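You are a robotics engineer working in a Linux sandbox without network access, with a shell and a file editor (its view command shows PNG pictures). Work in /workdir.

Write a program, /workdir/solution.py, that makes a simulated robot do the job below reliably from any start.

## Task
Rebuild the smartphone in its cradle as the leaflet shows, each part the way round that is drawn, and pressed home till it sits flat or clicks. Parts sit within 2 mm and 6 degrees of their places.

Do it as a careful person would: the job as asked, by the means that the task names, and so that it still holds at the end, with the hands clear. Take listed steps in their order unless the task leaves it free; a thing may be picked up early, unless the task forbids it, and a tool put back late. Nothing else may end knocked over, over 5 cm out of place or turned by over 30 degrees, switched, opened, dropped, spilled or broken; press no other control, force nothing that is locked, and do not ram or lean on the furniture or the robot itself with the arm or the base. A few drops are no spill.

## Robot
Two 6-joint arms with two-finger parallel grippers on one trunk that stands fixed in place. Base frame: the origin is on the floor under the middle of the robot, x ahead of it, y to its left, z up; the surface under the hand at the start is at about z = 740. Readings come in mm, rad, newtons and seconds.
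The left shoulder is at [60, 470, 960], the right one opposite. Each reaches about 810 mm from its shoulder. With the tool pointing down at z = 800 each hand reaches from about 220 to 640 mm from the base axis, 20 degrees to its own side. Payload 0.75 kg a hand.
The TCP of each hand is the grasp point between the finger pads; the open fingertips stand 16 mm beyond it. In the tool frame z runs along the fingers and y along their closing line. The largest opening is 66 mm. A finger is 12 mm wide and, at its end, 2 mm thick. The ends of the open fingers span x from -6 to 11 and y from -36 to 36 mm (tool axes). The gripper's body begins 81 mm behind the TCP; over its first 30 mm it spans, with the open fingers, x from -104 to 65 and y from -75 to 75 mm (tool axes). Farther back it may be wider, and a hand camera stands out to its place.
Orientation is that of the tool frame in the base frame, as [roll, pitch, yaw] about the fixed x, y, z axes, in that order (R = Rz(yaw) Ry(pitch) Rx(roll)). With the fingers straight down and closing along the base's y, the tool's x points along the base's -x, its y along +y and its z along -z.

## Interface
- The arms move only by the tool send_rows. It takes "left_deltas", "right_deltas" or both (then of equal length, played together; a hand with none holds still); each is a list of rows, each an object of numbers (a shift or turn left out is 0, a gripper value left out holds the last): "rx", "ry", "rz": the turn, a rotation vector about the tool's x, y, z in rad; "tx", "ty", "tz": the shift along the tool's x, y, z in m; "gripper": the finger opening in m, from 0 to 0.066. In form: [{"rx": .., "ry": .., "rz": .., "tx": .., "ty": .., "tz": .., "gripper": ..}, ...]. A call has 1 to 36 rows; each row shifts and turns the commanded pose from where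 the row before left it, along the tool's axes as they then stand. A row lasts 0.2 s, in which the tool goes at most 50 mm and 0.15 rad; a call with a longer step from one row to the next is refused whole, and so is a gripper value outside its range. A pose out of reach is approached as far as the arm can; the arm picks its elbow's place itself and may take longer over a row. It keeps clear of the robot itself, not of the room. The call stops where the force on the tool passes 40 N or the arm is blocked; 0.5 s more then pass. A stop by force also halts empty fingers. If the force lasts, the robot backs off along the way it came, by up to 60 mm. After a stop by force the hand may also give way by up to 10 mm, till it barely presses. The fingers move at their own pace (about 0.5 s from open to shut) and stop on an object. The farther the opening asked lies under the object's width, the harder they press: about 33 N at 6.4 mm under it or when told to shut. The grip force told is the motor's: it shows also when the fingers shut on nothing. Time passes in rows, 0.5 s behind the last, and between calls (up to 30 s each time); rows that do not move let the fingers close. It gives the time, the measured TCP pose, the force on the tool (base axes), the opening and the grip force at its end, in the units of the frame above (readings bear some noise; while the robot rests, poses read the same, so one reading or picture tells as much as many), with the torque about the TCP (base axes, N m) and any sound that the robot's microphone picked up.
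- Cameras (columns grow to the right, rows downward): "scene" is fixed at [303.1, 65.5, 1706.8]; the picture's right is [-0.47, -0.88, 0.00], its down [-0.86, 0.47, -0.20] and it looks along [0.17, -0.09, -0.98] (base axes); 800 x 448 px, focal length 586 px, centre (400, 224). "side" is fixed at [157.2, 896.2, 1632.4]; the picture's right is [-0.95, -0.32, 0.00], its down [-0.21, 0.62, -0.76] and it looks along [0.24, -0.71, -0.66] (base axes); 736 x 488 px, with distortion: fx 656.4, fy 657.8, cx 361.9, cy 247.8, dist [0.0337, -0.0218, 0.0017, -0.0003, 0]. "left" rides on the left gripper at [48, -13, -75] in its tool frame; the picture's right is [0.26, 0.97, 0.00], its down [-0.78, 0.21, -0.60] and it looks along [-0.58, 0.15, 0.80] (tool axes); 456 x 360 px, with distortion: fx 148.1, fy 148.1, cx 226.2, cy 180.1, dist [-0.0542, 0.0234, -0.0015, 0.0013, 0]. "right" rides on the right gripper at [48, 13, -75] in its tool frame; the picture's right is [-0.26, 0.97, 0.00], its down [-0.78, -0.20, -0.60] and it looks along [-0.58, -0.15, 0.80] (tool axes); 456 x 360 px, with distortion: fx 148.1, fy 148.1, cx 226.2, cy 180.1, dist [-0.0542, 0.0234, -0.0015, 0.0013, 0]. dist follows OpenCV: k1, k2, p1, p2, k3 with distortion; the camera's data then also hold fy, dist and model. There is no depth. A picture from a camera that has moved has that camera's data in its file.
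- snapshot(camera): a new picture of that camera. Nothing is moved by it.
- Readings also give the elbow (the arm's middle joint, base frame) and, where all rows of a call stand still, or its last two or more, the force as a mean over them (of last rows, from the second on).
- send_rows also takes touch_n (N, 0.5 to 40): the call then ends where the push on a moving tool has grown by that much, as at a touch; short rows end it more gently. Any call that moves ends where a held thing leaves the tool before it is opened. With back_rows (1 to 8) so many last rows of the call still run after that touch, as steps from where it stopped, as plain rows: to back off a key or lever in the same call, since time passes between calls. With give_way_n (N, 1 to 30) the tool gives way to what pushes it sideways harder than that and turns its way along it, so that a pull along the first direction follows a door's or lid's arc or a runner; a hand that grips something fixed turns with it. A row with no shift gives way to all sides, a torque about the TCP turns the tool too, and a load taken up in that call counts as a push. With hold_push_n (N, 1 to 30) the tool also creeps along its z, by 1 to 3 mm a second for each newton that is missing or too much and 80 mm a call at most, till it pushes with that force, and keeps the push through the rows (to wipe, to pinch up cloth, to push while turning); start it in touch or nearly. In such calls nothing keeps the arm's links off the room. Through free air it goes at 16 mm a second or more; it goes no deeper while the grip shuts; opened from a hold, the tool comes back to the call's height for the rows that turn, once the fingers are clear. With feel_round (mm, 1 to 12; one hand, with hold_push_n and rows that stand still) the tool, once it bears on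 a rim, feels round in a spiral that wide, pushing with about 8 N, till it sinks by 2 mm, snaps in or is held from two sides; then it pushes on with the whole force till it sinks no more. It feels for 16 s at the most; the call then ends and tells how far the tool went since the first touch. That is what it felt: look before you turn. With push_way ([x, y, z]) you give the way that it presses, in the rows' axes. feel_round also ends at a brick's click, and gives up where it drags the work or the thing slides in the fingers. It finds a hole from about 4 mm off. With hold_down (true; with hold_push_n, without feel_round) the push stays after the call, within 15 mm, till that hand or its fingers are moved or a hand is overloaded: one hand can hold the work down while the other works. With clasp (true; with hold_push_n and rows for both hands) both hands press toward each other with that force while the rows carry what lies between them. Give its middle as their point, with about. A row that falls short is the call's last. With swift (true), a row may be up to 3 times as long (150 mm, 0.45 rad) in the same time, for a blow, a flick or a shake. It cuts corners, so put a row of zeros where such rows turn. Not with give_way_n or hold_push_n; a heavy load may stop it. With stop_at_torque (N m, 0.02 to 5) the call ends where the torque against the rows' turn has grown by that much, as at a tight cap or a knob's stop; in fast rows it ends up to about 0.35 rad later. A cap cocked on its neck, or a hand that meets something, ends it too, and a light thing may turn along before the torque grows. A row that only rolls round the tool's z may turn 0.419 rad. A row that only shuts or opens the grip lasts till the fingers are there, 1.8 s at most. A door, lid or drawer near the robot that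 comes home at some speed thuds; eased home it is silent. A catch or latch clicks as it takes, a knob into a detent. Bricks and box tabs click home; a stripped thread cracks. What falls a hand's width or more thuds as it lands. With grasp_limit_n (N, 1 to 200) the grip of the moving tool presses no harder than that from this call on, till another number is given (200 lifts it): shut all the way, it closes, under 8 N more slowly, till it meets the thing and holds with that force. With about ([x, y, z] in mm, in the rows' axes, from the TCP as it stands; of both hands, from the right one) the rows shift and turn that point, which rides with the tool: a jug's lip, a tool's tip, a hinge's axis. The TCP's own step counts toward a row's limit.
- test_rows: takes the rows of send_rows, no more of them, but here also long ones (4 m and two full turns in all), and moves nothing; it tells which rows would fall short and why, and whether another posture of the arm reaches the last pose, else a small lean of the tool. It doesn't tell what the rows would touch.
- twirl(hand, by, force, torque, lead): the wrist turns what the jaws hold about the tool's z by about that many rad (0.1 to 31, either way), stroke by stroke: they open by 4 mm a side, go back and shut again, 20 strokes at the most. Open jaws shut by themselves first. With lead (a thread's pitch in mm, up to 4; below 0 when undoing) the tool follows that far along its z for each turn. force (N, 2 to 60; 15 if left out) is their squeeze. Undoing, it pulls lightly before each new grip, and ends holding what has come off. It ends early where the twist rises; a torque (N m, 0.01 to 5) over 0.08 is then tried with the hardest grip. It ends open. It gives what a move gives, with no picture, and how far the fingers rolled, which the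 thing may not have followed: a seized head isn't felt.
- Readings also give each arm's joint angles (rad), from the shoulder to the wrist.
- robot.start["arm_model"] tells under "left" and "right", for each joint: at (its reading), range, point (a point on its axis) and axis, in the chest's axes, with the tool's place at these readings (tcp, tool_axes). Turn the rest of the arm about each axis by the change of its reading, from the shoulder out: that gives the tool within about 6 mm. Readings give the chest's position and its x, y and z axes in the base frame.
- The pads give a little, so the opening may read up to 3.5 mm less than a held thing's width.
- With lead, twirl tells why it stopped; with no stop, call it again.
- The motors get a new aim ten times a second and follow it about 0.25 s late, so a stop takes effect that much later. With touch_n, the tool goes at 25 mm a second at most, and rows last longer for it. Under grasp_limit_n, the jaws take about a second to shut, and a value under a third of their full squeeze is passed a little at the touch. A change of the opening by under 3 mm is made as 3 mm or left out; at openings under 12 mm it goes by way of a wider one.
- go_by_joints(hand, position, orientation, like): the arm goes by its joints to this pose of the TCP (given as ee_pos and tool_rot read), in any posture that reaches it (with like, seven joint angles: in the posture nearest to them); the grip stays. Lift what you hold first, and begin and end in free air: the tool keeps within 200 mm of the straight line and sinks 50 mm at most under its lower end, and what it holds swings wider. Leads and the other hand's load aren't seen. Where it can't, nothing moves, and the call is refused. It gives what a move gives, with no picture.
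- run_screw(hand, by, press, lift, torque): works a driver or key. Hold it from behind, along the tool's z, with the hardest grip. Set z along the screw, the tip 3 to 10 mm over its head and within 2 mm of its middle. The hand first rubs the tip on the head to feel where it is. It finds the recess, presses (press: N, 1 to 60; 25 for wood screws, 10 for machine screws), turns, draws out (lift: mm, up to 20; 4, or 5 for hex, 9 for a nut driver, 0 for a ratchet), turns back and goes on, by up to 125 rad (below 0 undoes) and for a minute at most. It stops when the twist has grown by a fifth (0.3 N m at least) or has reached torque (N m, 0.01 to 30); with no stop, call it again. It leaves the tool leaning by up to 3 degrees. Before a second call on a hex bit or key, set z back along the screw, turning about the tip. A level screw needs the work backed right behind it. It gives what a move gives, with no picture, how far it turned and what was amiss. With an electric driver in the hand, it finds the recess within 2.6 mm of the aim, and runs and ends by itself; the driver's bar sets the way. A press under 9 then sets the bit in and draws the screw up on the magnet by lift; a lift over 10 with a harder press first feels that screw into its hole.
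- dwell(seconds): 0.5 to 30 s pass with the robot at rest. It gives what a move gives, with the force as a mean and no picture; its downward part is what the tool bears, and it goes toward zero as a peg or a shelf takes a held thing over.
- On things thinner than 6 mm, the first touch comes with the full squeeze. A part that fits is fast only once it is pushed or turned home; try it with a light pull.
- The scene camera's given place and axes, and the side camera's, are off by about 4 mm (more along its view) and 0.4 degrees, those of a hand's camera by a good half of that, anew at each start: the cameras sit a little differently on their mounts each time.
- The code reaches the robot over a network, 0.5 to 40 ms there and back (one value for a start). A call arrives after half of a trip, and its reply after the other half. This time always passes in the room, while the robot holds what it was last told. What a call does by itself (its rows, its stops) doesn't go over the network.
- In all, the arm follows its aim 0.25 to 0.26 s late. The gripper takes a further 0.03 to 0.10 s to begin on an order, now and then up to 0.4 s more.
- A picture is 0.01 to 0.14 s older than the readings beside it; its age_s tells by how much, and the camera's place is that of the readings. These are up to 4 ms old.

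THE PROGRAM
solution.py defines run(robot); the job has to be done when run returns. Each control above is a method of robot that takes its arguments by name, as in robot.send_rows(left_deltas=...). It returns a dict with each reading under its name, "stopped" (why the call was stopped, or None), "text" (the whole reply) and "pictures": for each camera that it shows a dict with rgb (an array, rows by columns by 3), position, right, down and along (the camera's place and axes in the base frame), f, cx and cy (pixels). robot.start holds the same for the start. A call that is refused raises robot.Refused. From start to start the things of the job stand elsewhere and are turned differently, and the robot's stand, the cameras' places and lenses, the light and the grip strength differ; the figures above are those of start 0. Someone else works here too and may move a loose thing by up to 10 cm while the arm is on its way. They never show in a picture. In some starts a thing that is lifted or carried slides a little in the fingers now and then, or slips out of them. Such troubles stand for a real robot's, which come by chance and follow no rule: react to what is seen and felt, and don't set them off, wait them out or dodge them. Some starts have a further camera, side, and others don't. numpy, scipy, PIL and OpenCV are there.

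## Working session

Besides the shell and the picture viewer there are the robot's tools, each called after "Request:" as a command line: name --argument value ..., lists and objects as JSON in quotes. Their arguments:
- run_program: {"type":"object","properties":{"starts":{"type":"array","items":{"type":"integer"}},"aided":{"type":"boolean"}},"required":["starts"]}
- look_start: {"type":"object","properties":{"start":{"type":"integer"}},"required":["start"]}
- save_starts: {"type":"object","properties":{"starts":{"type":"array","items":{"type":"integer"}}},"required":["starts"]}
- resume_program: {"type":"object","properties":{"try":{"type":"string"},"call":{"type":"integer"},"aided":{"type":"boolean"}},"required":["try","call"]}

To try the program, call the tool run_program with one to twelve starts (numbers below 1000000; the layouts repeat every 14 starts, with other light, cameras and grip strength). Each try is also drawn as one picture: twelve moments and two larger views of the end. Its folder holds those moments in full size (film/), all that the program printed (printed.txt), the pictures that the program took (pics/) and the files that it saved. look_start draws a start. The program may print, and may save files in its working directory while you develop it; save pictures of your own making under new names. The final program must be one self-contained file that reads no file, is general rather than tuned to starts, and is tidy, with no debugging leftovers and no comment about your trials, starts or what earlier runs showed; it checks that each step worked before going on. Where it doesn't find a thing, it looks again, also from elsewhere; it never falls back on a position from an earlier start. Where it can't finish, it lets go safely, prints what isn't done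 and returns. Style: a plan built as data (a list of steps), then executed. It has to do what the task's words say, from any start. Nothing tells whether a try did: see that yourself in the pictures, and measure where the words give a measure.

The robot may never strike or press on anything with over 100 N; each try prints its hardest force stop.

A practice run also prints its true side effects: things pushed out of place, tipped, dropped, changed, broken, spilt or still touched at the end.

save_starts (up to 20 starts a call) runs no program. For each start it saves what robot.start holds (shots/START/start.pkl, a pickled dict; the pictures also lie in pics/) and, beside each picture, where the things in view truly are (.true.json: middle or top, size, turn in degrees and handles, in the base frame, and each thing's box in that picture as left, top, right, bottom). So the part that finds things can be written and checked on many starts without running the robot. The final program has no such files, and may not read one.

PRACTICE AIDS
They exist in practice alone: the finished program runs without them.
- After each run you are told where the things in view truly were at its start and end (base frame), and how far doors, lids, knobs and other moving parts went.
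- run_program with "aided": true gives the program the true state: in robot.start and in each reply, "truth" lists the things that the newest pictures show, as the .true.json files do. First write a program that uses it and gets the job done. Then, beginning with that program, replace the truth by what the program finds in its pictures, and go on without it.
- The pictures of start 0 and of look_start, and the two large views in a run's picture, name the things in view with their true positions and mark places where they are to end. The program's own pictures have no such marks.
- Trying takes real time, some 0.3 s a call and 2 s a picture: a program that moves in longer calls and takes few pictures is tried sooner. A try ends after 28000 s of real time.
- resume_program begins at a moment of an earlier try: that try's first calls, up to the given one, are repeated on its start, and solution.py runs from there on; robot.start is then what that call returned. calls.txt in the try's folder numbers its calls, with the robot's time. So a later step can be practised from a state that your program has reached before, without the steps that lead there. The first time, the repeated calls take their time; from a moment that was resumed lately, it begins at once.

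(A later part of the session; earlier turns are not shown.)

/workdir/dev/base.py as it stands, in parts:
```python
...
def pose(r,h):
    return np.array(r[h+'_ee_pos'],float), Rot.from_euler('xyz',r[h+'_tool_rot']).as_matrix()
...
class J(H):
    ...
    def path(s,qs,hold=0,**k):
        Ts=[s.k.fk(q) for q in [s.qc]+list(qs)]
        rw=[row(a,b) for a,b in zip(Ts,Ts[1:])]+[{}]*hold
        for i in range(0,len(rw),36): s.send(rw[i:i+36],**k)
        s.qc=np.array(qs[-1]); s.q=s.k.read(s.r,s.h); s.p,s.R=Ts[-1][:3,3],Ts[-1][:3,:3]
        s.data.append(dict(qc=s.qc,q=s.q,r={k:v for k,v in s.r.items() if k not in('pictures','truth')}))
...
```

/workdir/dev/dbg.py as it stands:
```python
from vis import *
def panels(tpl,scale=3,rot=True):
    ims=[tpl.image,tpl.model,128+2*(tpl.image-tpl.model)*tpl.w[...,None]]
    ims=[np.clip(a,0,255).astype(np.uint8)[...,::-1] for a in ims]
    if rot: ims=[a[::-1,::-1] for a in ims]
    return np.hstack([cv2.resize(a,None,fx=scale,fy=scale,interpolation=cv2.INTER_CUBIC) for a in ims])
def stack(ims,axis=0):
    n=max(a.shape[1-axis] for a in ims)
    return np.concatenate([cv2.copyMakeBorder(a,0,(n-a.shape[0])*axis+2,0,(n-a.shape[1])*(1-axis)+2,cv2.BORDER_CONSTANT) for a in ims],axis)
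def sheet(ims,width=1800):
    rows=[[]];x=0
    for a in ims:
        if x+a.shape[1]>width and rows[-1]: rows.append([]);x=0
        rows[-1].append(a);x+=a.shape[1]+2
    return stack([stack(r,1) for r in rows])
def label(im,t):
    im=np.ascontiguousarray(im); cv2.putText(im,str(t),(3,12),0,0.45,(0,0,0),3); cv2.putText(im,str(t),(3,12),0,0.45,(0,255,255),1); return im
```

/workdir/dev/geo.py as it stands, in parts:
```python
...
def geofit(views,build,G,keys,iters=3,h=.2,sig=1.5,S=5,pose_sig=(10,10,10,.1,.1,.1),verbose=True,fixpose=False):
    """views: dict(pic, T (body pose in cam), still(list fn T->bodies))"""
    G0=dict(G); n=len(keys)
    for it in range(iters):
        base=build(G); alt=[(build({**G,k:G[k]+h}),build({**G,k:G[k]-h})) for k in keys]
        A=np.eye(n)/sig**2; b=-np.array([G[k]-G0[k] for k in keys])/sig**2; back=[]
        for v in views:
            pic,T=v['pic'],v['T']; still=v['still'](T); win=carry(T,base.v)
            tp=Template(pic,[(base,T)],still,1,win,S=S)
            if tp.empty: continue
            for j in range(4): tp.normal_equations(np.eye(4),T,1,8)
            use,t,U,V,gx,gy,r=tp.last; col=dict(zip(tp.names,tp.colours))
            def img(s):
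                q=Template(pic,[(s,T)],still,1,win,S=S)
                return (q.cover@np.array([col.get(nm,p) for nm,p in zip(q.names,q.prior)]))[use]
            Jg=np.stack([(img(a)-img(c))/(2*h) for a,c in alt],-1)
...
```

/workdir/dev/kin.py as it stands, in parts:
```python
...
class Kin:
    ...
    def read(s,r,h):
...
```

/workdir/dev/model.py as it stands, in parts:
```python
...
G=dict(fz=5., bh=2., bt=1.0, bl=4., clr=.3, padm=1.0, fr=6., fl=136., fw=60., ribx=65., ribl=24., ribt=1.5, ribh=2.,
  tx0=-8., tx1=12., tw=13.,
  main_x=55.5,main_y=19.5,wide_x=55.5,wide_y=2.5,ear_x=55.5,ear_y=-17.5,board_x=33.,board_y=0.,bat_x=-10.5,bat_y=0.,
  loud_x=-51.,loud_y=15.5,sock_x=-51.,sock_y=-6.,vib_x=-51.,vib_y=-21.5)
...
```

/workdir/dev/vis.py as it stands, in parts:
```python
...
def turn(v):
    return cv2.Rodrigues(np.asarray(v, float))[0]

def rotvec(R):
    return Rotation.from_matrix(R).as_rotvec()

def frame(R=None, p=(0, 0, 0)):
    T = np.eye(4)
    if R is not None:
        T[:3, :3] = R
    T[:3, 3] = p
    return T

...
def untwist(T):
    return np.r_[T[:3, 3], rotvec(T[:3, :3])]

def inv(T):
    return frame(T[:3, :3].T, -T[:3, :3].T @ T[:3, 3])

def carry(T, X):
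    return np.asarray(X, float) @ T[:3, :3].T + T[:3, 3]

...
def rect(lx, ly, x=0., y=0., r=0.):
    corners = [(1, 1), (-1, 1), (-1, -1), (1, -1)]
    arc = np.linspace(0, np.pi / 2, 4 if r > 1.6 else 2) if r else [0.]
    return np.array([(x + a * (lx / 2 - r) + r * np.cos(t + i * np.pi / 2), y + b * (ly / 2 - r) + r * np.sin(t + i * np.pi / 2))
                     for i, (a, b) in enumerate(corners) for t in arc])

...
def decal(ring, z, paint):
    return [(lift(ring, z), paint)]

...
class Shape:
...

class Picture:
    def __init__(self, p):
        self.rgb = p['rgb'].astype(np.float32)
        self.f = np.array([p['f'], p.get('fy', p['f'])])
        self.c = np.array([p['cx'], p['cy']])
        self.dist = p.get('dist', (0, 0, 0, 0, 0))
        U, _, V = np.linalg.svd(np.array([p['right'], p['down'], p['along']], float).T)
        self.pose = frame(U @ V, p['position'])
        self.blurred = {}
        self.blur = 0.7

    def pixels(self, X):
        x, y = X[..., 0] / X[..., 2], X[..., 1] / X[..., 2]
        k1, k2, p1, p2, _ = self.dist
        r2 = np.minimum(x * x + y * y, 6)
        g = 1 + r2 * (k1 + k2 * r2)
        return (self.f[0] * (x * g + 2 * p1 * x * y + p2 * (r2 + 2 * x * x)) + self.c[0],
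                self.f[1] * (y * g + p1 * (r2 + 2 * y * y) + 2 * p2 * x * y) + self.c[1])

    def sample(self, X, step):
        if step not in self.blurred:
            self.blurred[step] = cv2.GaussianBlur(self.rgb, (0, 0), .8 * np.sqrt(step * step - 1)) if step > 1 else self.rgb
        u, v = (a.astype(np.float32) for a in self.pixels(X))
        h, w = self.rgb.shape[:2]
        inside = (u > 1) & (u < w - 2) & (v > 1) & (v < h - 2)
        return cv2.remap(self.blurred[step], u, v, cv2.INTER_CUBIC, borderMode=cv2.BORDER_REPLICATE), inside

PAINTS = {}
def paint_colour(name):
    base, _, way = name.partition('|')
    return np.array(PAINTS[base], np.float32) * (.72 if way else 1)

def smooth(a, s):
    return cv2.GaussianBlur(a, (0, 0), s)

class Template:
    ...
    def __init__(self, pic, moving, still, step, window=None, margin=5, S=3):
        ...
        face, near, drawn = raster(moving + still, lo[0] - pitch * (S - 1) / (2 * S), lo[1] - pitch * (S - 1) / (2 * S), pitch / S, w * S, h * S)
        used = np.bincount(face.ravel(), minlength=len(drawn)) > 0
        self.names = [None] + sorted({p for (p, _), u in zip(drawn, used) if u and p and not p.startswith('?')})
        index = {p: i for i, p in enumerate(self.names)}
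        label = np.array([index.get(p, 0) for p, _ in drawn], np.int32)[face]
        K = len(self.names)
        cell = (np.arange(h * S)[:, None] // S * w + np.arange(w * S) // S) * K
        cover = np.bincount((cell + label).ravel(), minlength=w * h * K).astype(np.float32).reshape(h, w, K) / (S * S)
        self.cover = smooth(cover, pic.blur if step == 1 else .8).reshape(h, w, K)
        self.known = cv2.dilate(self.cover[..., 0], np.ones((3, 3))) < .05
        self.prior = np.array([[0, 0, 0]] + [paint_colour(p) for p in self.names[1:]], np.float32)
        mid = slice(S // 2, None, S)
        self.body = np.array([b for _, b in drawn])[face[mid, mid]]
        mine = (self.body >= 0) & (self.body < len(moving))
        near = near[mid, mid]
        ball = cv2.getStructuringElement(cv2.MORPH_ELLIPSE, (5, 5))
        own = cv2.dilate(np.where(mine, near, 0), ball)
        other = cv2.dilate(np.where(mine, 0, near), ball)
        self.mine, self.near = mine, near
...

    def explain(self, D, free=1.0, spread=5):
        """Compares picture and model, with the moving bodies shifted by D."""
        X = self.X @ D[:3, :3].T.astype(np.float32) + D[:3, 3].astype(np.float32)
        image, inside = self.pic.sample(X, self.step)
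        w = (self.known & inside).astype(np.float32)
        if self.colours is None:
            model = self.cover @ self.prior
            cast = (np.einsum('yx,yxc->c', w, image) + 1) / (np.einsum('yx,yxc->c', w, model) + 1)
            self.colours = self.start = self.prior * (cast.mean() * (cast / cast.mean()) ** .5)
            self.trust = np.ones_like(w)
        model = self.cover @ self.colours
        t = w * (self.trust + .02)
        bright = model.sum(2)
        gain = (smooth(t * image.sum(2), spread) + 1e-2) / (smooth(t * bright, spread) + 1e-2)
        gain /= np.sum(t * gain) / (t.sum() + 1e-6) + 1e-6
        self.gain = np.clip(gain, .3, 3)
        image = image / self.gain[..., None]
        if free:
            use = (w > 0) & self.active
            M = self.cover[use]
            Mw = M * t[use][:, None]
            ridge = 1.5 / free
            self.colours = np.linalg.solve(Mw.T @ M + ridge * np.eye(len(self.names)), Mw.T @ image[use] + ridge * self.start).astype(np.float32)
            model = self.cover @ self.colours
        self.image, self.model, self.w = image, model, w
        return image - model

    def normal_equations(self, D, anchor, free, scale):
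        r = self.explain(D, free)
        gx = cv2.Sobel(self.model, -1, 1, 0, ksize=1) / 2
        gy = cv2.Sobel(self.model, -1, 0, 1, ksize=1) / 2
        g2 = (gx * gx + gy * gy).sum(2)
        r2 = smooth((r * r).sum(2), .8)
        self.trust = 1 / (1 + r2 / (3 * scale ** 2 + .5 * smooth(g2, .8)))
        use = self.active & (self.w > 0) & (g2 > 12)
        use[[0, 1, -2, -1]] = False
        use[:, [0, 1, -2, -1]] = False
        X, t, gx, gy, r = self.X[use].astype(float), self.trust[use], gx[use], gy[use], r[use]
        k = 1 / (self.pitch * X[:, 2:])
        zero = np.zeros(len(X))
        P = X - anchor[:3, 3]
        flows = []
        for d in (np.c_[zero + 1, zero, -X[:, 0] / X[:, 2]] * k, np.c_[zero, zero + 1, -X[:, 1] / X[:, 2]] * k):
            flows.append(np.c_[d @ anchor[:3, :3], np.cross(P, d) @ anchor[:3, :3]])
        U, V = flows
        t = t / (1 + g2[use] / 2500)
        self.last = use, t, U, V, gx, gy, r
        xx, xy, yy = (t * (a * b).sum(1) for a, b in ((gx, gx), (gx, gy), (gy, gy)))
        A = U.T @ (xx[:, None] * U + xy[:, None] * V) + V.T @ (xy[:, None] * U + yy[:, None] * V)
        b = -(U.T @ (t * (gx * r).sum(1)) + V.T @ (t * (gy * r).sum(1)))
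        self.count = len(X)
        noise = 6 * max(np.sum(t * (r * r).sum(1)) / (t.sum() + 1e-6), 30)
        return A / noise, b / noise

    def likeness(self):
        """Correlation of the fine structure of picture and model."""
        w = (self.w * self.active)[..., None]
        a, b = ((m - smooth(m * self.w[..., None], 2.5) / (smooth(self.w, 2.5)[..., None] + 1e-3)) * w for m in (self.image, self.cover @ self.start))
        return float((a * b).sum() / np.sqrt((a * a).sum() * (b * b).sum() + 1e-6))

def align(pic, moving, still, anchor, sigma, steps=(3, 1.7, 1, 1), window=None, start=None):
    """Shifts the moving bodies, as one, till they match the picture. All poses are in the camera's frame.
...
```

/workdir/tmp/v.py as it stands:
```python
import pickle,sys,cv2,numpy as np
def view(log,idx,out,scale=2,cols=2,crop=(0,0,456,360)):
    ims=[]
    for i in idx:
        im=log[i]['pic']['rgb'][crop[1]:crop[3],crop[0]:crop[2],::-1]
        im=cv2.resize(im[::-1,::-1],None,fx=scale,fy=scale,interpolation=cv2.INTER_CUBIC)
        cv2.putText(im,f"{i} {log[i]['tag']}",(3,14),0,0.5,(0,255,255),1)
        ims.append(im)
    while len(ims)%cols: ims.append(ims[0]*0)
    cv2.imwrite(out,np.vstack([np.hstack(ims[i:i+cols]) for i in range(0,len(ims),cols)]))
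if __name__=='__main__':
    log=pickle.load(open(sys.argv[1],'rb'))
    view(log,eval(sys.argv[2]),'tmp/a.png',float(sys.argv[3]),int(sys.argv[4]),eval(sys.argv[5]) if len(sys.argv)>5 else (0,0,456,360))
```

```bash
cd /workdir; python3 -c "
import pickle,numpy as np
np.set_printoptions(precision=3,suppress=True,linewidth=200)
for n in (14,3):
  s=pickle.load(open(f'shots/{n}/start.pkl','rb'))
  print(s['chest position'],s['chest axes'])
  for h in ('left','right'):
    m=s['arm_model'][h]
    print(h, s[h+'_ee_pos'])
    for k,v in m.items(): print(k,np.array(v).tolist() if not isinstance(v,str) else v)
print([k for k in s])
"
```

```text
[-0.1, -0.0, 960.0] [[1.0, 0.0004, 0.0], [-0.0004, 1.0, 0.0], [0.0, 0.0, 1.0]]
left [283.5, 58.7, 1072.9]
at [1.07268, 0.43371, 0.0, 0.91735, 0.0007, 1.81375, 1.06849]
range [[-3.05433, 3.05433], [-1.81514, 1.22173], [0.0, 0.0], [0.03491, 3.10669], [-3.05433, 3.05433], [-1.8326, 2.19911], [-3.05433, 3.05433]]
point [[60.0, 470.0, -48.0], [60.0, 470.0, 0.0], [60.0, 470.0, 0.0], [146.1, 311.8, 247.2], [239.3, 140.3, 290.8], [285.9, 54.6, 312.6], [284.7, 56.7, 207.9]]
axis [[0.0, 0.0, -1.0], [0.8785, 0.4778, 0.0], [0.0, 0.0, 0.0], [0.8785, 0.4778, 0.0], [-0.4663, 0.8574, -0.218], [0.8786, 0.4776, -0.0007], [0.0117, -0.02, 0.9997]]
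slides [False, False, False, False, False, False, False]
tcp [283.7, 58.6, 112.9]
tool_axes [[-0.9999, 0.0035, 0.011], [0.0037, 0.9998, 0.02], [-0.0109, 0.02, -0.9997]]
right [370.1, -193.6, 1015.9]
at [0.72745, 0.20857, 0.0, 1.44775, 0.00157, 1.50517, 0.72326]
range [[-3.05433, 3.05433], [-1.81514, 1.22173], [0.0, 0.0], [0.03491, 3.10669], [-3.05433, 3.05433], [-1.8326, 2.19911], [-3.05433, 3.05433]]
point [[60.0, -470.0, -48.1], [60.0, -470.0, 0.0], [60.0, -470.0, 0.0], [149.9, -390.0, 281.2], [298.7, -257.5, 264.1], [373.2, -191.2, 255.6], [371.5, -192.5, 150.8]]
axis [[0.0, 0.0, 1.0], [-0.6649, 0.7469, 0.0], [0.0, 0.0, 0.0], [-0.6649, 0.7469, 0.0], [0.7442, 0.6625, -0.0854], [-0.6648, 0.747, 0.0015], [-0.0159, -0.0121, -0.9998]]
slides [False, False, False, False, False, False, False]
tcp [370.1, -193.6, 55.9]
tool_axes [[-0.9999, -0.0031, 0.0151], [-0.0033, 0.9999, -0.012], [-0.0151, -0.0121, -0.9998]]
[0.0, -0.1, 959.8] [[1.0, 0.0, 0.0], [0.0, 1.0, 0.0], [0.0, 0.0, 1.0]]
left [334.1, 114.3, 994.1]
at [0.9142, 0.33371, 0.0, 1.33779, 0.00052, 1.49103, 0.91106]
range [[-3.05433, 3.05433], [-1.81514, 1.22173], [0.0, 0.0], [0.03491, 3.10669], [-3.05433, 3.05433], [-1.8326, 2.19911], [-3.05433, 3.05433]]
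point [[60.0, 470.0, -48.0], [60.0, 470.0, 0.0], [60.0, 470.0, 0.0], [154.3, 347.6, 263.9], [275.8, 190.0, 243.8], [336.5, 111.2, 233.8], [335.2, 112.9, 129.1]]
axis [[0.0, 0.0, -1.0], [0.7921, 0.6104, 0.0], [0.0, 0.0, 0.0], [0.7921, 0.6104, 0.0], [-0.6074, 0.788, 0.1005], [0.792, 0.6105, -0.0005], [0.0132, -0.0162, 0.9998]]
slides [False, False, False, False, False, False, False]
tcp [334.0, 114.4, 34.1]
tool_axes [[-0.9999, 0.0021, 0.0124], [0.0023, 0.9999, 0.0162], [-0.0124, 0.0162, -0.9998]]
right [335.8, -248.2, 1017.9]
at [0.67736, 0.00244, 0.0, 1.70938, -0.00035, 1.4467, 0.67213]
range [[-3.05433, 3.05433], [-1.81514, 1.22173], [0.0, 0.0], [0.03491, 3.10669], [-3.05433, 3.05433], [-1.8326, 2.19911], [-3.05433, 3.05433]]
point [[60.0, -470.0, -48.1], [60.0, -470.0, 0.0], [60.0, -470.0, 0.0], [107.0, -432.2, 299.9], [261.3, -308.1, 271.7], [338.4, -246.1, 257.7], [337.1, -247.2, 153.0]]
axis [[0.0, 0.0, 1.0], [-0.6267, 0.7793, 0.0], [0.0, 0.0, 0.0], [-0.6267, 0.7793, 0.0], [0.7715, 0.6205, -0.1406], [-0.6267, 0.7792, -0.0004], [-0.0129, -0.0109, -0.9999]]
slides [False, False, False, False, False, False, False]
tcp [335.9, -248.2, 58.0]
tool_axes [[-0.9999, -0.0043, 0.0122], [-0.0045, 0.9999, -0.0108], [-0.0121, -0.0109, -0.9999]]
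['stopped', 'text', 'time_s', 'left_ee_pos', 'left_tool_rot', 'left_wrist_force', 'left_wrist_torque', 'left_grip_width', 'left_grasp_force', 'left_joint angles', 'left_elbow', 'right_ee_pos', 'right_tool_rot', 'right_wrist_force', 'right_wrist_torque', 'right_grip_width', 'right_grasp_force', 'right_joint angles', 'right_elbow', 'chest position', 'chest axes', 'pictures', 'arm_model']
```

```bash
cd /workdir; python3 -c "
import pickle
L=pickle.load(open('runs/009_start14/log.pkl','rb'))
print([(i,l['tag'],l['cam']) for i,l in enumerate(L)])"; python3 tmp/v.py runs/009_start14/log.pkl "[0,2,4,5]" 2 2
```

```text
[(0, 'w66', 'left'), (1, 'w52', 'left'), (2, 'w38', 'left'), (3, 'w24', 'left'), (4, 'w12', 'left'), (5, 'w0', 'left'), (6, 'w18', 'left'), (7, 'w60', 'left'), (8, 'scene', 'scene'), (9, '((490, 44, 800), 90, -35)', 'left'), (10, 'scene', 'scene'), (11, '((540, 44, 800), 90, -35)', 'left'), (12, 'scene', 'scene'), (13, '((500, 44, 800), -90, 35)', 'left'), (14, 'w66', 'right'), (15, 'w52', 'right'), (16, 'w38', 'right'), (17, 'w24', 'right'), (18, 'w12', 'right'), (19, 'w0', 'right'), (20, 'w18', 'right'), (21, 'w60', 'right'), (22, '((480, -20, 820), 90, 35)', 'right'), (23, '((520, -170, 800), 90, 0)', 'right')]
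```

View /workdir/tmp/a.png

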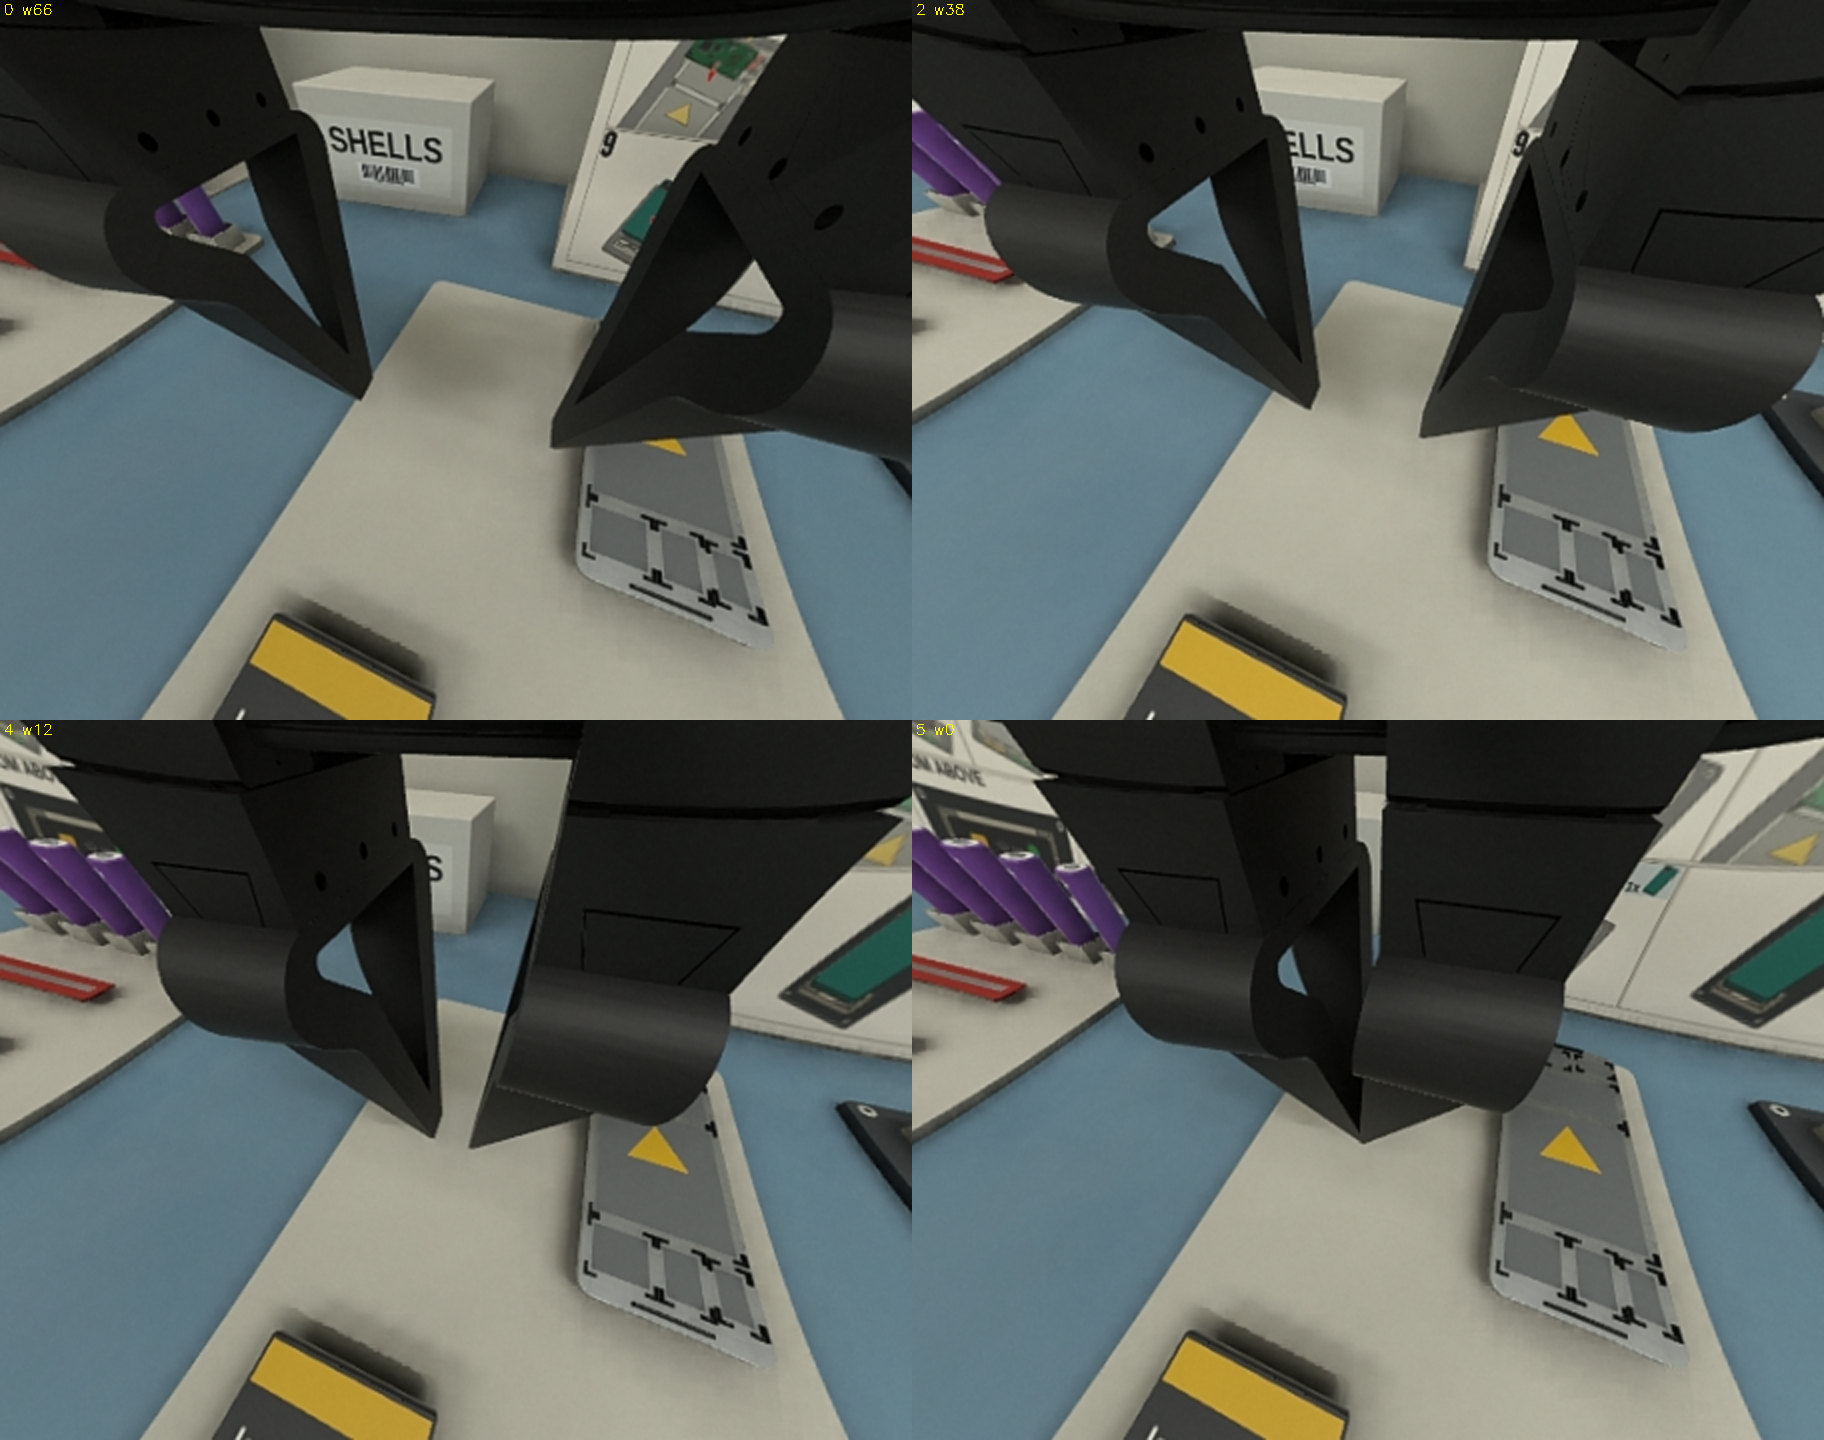

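```bash
cd /workdir; cat > tmp/g1.py <<'E'
import sys,pickle; sys.path.insert(0,'dev')
from geo import *
from base import pose
L=pickle.load(open('runs/009_start14/log.pkl','rb'))
def mount(l):
    p,R=pose(l['read'],l['cam']); return inv(frame(R,p))@Picture(l['pic']).pose
print(mount(L[0]).round(4).tolist()); print(mount(L[14]).round(4).tolist())
def ray(l,X,Y):
    p=l['pic']; u=455-(X-.5)/2; v=359-(Y-.5)/2
    xy=cv2.undistortPoints(np.array([[[u,v]]]),np.array([[p['f'],0,p['cx']],[0,p['fy'],p['cy']],[0,0,1]]),np.array(p['dist']))[0,0]
    M=mount(l); d=M[:3,:3]@np.r_[xy,1]; return M[:3,3],d/np.linalg.norm(d)
def tri(name,s,obs):
    A=np.zeros((3,3));b=np.zeros(3)
    for i,X,Y in obs:
        c,d=ray(L[i],X,Y); c=c-(0,s*L[i]['read']['left_grip_width']/2,0); P=np.eye(3)-np.outer(d,d); A+=P;b+=P@c
    c,d=ray(L[obs[0][0]],*obs[0][1:])
    print(name,np.linalg.solve(A,b),'plane',c+d*(s*33-c[1])/d[1])
tri('A tip front',1,[(0,362,400),(2,399,409),(4,434,417),(5,450,422)])
tri('A tip back',1,[(0,372,375),(2,408,385),(4,441,393)])
tri('A kink',1,[(0,210,303),(2,270,314),(4,357,329)])
tri('A top',1,[(0,312,114),(2,364,117),(4,418,120)])
tri('A bulge',1,[(0,104,235),(2,195,246),(4,285,275)])
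tri('A bulge top',1,[(0,122,188),(2,218,200),(4,305,215)])
tri('A bulge outer',1,[(2,73,205),(4,158,235),(5,203,245)])
tri('A root back',1,[(0,260,28),(2,331,32),(4,402,35)])
tri('A root front',1,[(2,55,35),(4,243,72),(5,315,76)])
tri('A root outer',1,[(4,62,52),(5,128,60)])
tri('B tip front',-1,[(0,552,448),(2,508,438),(4,470,428)])
tri('B tip back',-1,[(0,553,418),(2,511,409)])
tri('B kink',-1,[(0,682,398),(2,578,378),(4,498,364)])
tri('B kink outer',-1,[(2,775,431),(4,650,405),(5,592,393)])
tri('B top',-1,[(0,702,146),(2,622,140)])
tri('B outer',-1,[(2,905,295),(4,727,272),(5,651,263)])
E
python3 tmp/g1.py
```

```text
[[0.2561, -0.7767, -0.5755, 47.1205], [0.9666, 0.206, 0.1522, -13.8486], [0.0004, -0.5952, 0.8036, -75.2187], [0.0, 0.0, 0.0, 1.0]]
[[-0.2555, -0.7766, -0.5758, 47.4821], [0.9668, -0.2052, -0.1522, 12.5639], [0.0, -0.5956, 0.8033, -74.3801], [0.0, 0.0, 0.0, 1.0]]
A tip front [ 6.33 -0.37 18.93] plane [ 6.25 33.   19.71]
A tip back [-2.76 -0.54 16.85] plane [-3.55 33.   17.63]
A kink [ 23.35   1.94 -43.38] plane [ 23.97  33.   -43.65]
A top [-28.8    9.47 -55.2 ] plane [-16.25  33.   -58.31]
A bulge [ 25.17   5.91 -54.93] plane [ 27.49  33.   -57.13]
A bulge top [ 19.27   5.54 -58.28] plane [ 22.34  33.   -60.04]
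A bulge outer [ 25.08  21.63 -57.2 ] plane [ 27.35  33.   -60.28]
A root back [-19.06   7.07 -69.07] plane [-10.54  33.   -69.76]
A root front [ 25.53   0.47 -71.5 ] plane [ 16.87  33.   -70.26]
A root outer [ 21.31  20.35 -70.38] plane [ 17.1   33.   -69.42]
B tip front [ 7.67 -1.43 17.23] plane [ 10.61 -33.    10.38]
B tip back [-1.08 -0.31 13.87] plane [ -0.36 -33.    12.45]
B kink [ 19.34  -6.77 -37.95] plane [ 26.71 -33.   -48.21]
B kink outer [ 26.74 -24.69 -45.92] plane [ 33.88 -33.   -56.26]
B top [-24.51  -8.04 -56.4 ] plane [ -3.34 -33.   -62.  ]
B outer [ 19.48 -25.83 -58.8 ] plane [ 29.83 -33.   -64.99]
```

```bash
cd /workdir; cat > tmp/g0.py <<'E'
import sys,pickle; sys.path.insert(0,'dev')
from geo import *
from base import pose
np.set_printoptions(precision=2)
for h in('left','right'):
  D=[]
  for n in range(20):
    s=pickle.load(open(f'shots/{n}/start.pkl','rb')); p,R=pose(s,h)
    M=inv(frame(R,p))@Picture(s['pictures'][h]).pose
    D.append(np.r_[M[:3,3],rotvec(M[:3,:3])*57.3])
  D=np.array(D); print(h,D.mean(0),D.std(0))
ims=[]
for n in range(20):
    s=pickle.load(open(f'shots/{n}/start.pkl','rb'))
    im=cv2.resize(s['pictures']['left']['rgb'][120:185,160:300,::-1][::-1,::-1],None,fx=3,fy=3,interpolation=cv2.INTER_CUBIC)
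    for x,y in((88,70),(372,145)): cv2.circle(im,(x,y),2,(0,0,255),-1)
    ims.append(label(im,n))
cv2.imwrite('tmp/a.png',sheet(ims))
E
python3 tmp/g0.py
```

```text
left [ 47.57 -12.84 -75.   -31.17 -23.98  72.43] [0.91 1.11 0.14 0.07 0.07 0.06]
right [ 47.64  12.64 -74.22 -25.71 -33.37 100.79] [0.3  0.24 0.2  0.07 0.05 0.06]
```

View /workdir/tmp/a.png

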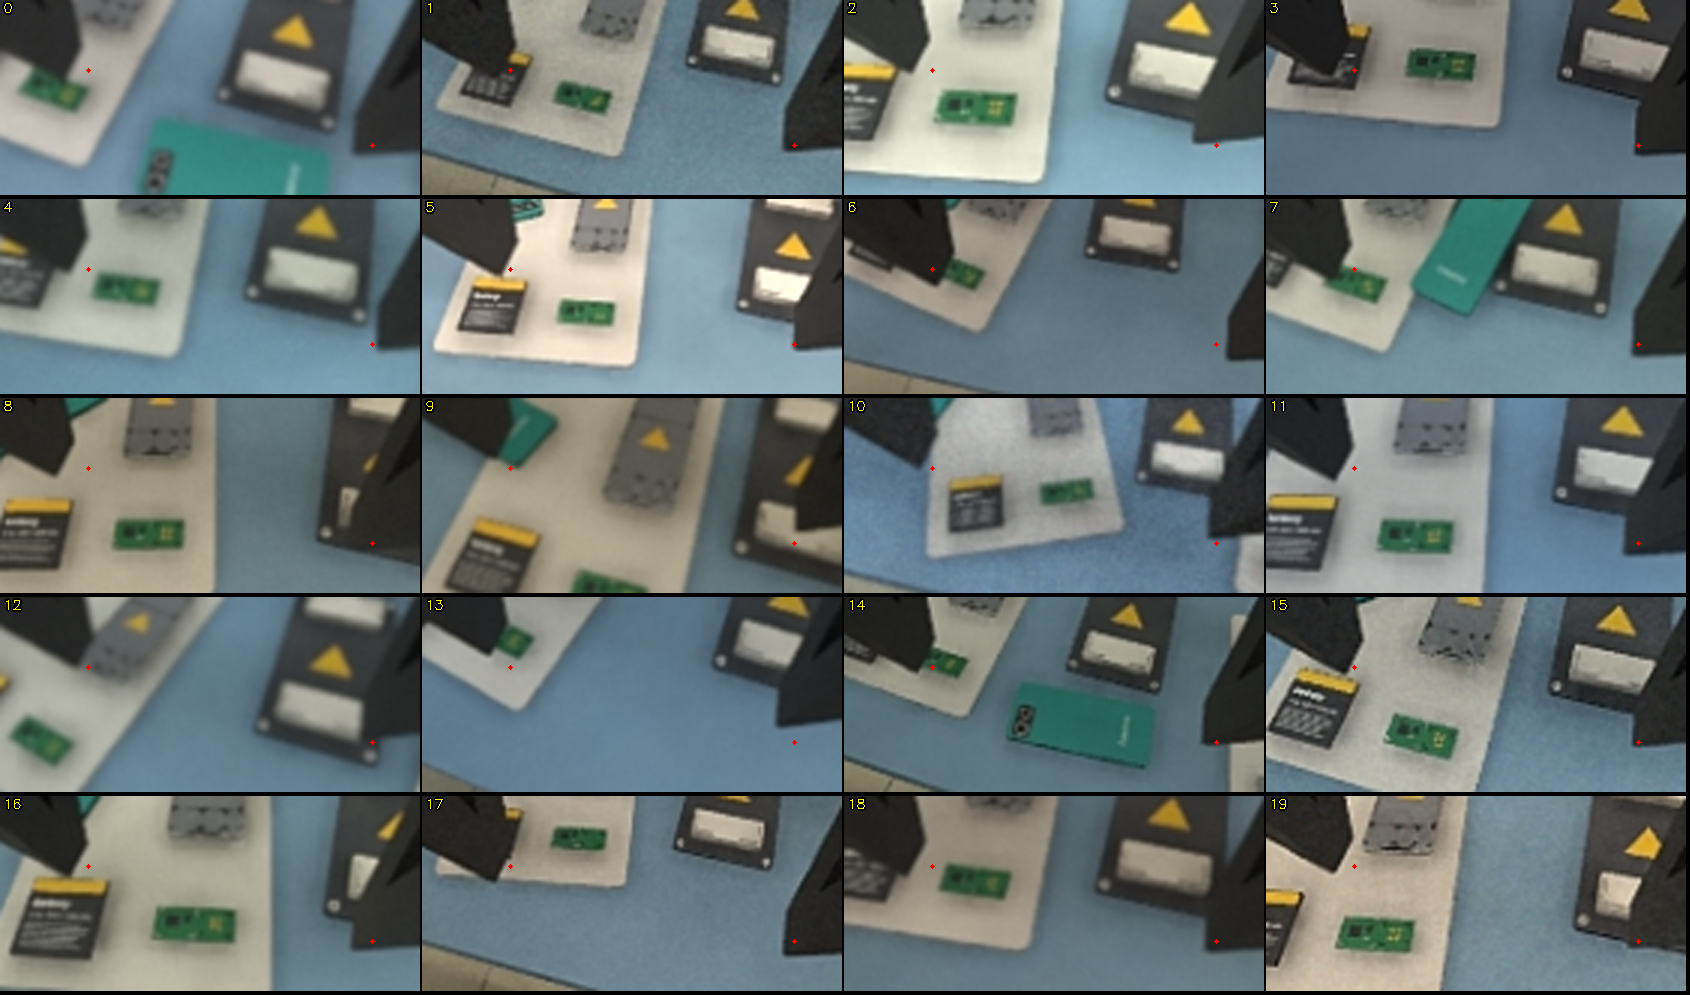

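```bash
cd /workdir
python3 - <<'E'
s=open('dev/vis.py').read()
# work in luma / chroma, with the chroma softer
s=s.replace("self.rgb = p['rgb'].astype(np.float32)","self.rgb = p['rgb'].astype(np.float32) @ YCC.T")
s=s.replace("class Picture:","YCC = np.array([[.299, .587, .114], [-.169, -.331, .5], [.5, -.419, -.081]], np.float32) * 1.7\n\nclass Picture:")
s=s.replace("return np.array(PAINTS[base], np.float32) * (.72 if way else 1)","return YCC @ np.array(PAINTS[base], np.float32) * (.72 if way else 1)")
s=s.replace("""        self.cover = smooth(cover, pic.blur if step == 1 else .8).reshape(h, w, K)
""","""        self.cover = smooth(cover, pic.blur if step == 1 else .8).reshape(h, w, K)
        self.soft = smooth(self.cover, .9).reshape(h, w, K) if step == 1 else self.cover
""")
a=s.index("    def explain"); b=s.index("    def normal_equations")
s=s[:a]+'''    def paint(self, colours):
        return np.concatenate([self.cover @ colours[:, :1], self.soft @ colours[:, 1:]], 2)

    def explain(self, D, free=1.0, spread=5):
        """Compares picture and model, with the moving bodies shifted by D."""
        X = self.X @ D[:3, :3].T.astype(np.float32) + D[:3, 3].astype(np.float32)
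        image, inside = self.pic.sample(X, self.step)
        w = (self.known & inside).astype(np.float32)
        if self.colours is None:
            self.colours = self.start = self.prior
            self.trust = np.ones_like(w)
        t = w * (self.trust + .02)
        gain = (smooth(t * image[..., 0], spread) + 1e-2) / (smooth(t * (self.cover @ self.colours[:, 0]), spread) + 1e-2)
        level = np.sum(t * image[..., 0]) / (np.sum(t * (self.cover @ self.start[:, 0])) + 1e-3) + 1e-3
        gain = np.clip(gain / (np.sum(t * gain) / (t.sum() + 1e-6) + 1e-6), .3, 3) * level
        image = image / gain[..., None]
        if free:
            use = (w > 0) & self.active
            ridge = 1.5 / free
            parts = []
            for cover, c in ((self.cover, slice(0, 1)), (self.soft, slice(1, 3))):
                M = cover[use]
                Mw = M * t[use][:, None]
                parts.append(np.linalg.solve(Mw.T @ M + ridge * np.eye(len(self.names)), Mw.T @ image[use][:, c] + ridge * self.start[:, c]))
            self.colours = np.hstack(parts).astype(np.float32)
        self.image, self.model, self.w = image, self.paint(self.colours), w
        return image - self.model

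'''+s[b:]
s=s.replace("self.cover @ self.start))","self.paint(self.start)))")
open('dev/vis.py','w').write(s)
s=open('dev/dbg.py').read()
s=s.replace("ims=[tpl.image,tpl.model,128+2*(tpl.image-tpl.model)*tpl.w[...,None]]","B=np.linalg.inv(YCC).T; ims=[tpl.image@B,tpl.model@B,128+2*((tpl.image-tpl.model)@B)*tpl.w[...,None]]")
open('dev/dbg.py','w').write(s)
s=open('dev/geo.py').read()
s=s.replace("        base=build(G); alt=[(build({**G,k:G[k]+h}),build({**G,k:G[k]-h})) for k in keys]\n","        if build: base=build(G); alt=[(build({**G,k:G[k]+h}),build({**G,k:G[k]-h})) for k in keys]\n")
s=s.replace("            pic,T=v['pic'],v['T'];","            if not build: base=v['build'](G); alt=[(v['build']({**G,k:G[k]+h}),v['build']({**G,k:G[k]-h})) for k in keys]\n            pic,T=v['pic'],v['T'];")
s=s.replace("return (q.cover@np.array([col.get(nm,p) for nm,p in zip(q.names,q.prior)]))[use]","return q.paint(np.array([col.get(nm,p) for nm,p in zip(q.names,q.prior)]))[use]")
s=s.replace("win=carry(T,base.v)","win=carry(T,v.get('win',base.v))")
open('dev/geo.py','w').write(s)
E
cat >> dev/model.py <<'E'
from scipy.spatial import ConvexHull
def hull(P,paint):
    P=np.array(P,float); H=ConvexHull(P); F=[]
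    for s,e in zip(H.simplices,H.equations):
        r=P[s]
        F.append((r if np.cross(r[1]-r[0],r[2]-r[0])@e[:3]>0 else r[::-1],paint))
    return F
PAINTS.update(beyond=(150,150,150))
FG=dict(xf=6.5,zf=17.,xb=-2.5,zb=15.5,y0=0.,t=1.,xf2=15.,xb2=-12.,yi=2.5,yo=12.,xo=16.,lx=0.,ly=0.,lz=0.,rx=0.,ry=0.,rz=0.)
def finger_shape(G,w,off=(0,0,0),mask=True):
    F=[]
    for s in(-1,1):
        m=lambda P:np.array(P,float)*(1,s,1)+(0,s*w/2,0)+off
        F+=hull(m([(G['xf'],G['y0'],G['zf']),(G['xb'],G['y0'],G['zb']),(G['xf'],G['y0']+G['t'],G['zf']),(G['xb'],G['y0']+G['t'],G['zb']),
           (G['xf2'],G['yi'],-15),(G['xb2'],G['yi'],-15),(G['xo'],G['yo'],-15),(G['xb2']+4,G['yo'],-15)]),'finger')
        if mask: F+=hull(m([(16.5,1.5,-13),(-13,1.5,-13),(17.5,13,-13),(-13,13,-13),(28,4,-45),(28,27,-45),(-30,6,-55),(-30,27,-55),(28,4,-72),(28,27,-72),(-30,6,-72),(-30,27,-72)]),'?')
    return Shape(F)
BEYOND=Shape(decal(rect(4000,4000)[::-1],400,'beyond'))
MOUNT={'left':frame(turn(np.radians([-31.17,-23.98,72.43])),(47.6,-12.7,-74.6)),'right':frame(turn(np.radians([-25.71,-33.37,100.79])),(47.6,12.7,-74.6))}
def grey(p):
    pic=Picture(p); pic.rgb[...,1:]=0; return pic
E
cat > tmp/g2.py <<'E'
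import sys,pickle,time; sys.path.insert(0,'dev')
from geo import *
L=pickle.load(open('runs/009_start14/log.pkl','rb'))
views=[]
for i in [0,1,2,3,4,14,15,16,17,18]:
    l=L[i]; h=l['cam']; w=l['read'][h+'_grip_width']; pic=grey(l['pic']); pic.blur=.55
    win=np.array([(x,y,z) for x,z in((-10,-8),(14,-8),(8,21),(-4,21)) for y in(-w/2-10,w/2+10)])
    views.append(dict(pic=pic,T=inv(MOUNT[h]),still=lambda T:[(BEYOND,np.eye(4))],win=win,sig=[1e-3]*3+[1e-6]*3,
       build=lambda G,w=w,c=h[0]:finger_shape(G,w,(G[c+'x'],G[c+'y'],G[c+'z']))))
for v,c in((views[0],'l'),(views[5],'r')):
    sh,A,tp=align(v['pic'],[(v['build'](FG),v['T'])],v['still'](0),v['T'],[3,3,3,1e-4,1e-4,1e-4],window=carry(v['T'],v['win']))
    print(untwist(sh),tp.likeness()); FG.update(zip([c+'x',c+'y',c+'z'],sh[:3,3]))
geofit(views,None,FG,list(FG),iters=5,S=4,sig=2.)
cv2.imwrite('tmp/a.png',sheet([panels(v['tpl'],2) for v in views]))
print(FG)
E
python3 tmp/g2.py
```

```text
[ 0.25  0.45  1.88 -0.    0.    0.  ] 0.8710659146308899
[ 0.81  1.63 -1.17 -0.    0.    0.  ] 0.8604863286018372
0 rms [16.69 15.85 15.47 14.51 14.94 15.56 13.81 14.83 15.08 15.81] maxd 0.9373584741191938
1 rms [13.72 12.11 10.66  8.8   9.01 11.14  9.97 11.1  11.62 11.54] maxd 0.35286679582530944
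2 rms [13.36 11.59  9.6   7.88  8.1  10.15  9.1  10.16 10.7   9.98] maxd 0.2524298541873572
3 rms [13.32 11.7   9.86  7.57  8.04 10.13  9.    9.93 10.53  9.62] maxd 0.26756152431366176
4 rms [13.22 11.66  9.8   7.54  7.99 10.14  8.97  9.84 10.43  9.38] maxd 0.32996481134273264
xf=7.71±0.14, zf=16.68±0.23, xb=-2.19±0.14, zb=16.56±0.26, y0=0.11±0.03, t=1.41±0.18, xf2=15.00±2.00, xb2=-12.26±0.17, yi=2.78±0.08, yo=12.95±0.34, xo=15.22±0.17, lx=-0.21±0.12, ly=0.51±0.02, lz=1.89±0.22, rx=0.38±0.12, ry=1.61±0.02, rz=-1.17±0.22
{'xf': np.float64(7.708), 'zf': np.float64(16.678), 'xb': np.float64(-2.19), 'zb': np.float64(16.558), 'y0': np.float64(0.114), 't': np.float64(1.411), 'xf2': np.float64(15.0), 'xb2': np.float64(-12.257), 'yi': np.float64(2.776), 'yo': np.float64(12.954), 'xo': np.float64(15.217), 'lx': np.float64(-0.213), 'ly': np.float64(0.509), 'lz': np.float64(1.893), 'rx': np.float64(0.375), 'ry': np.float64(1.61), 'rz': np.float64(-1.171)}
```

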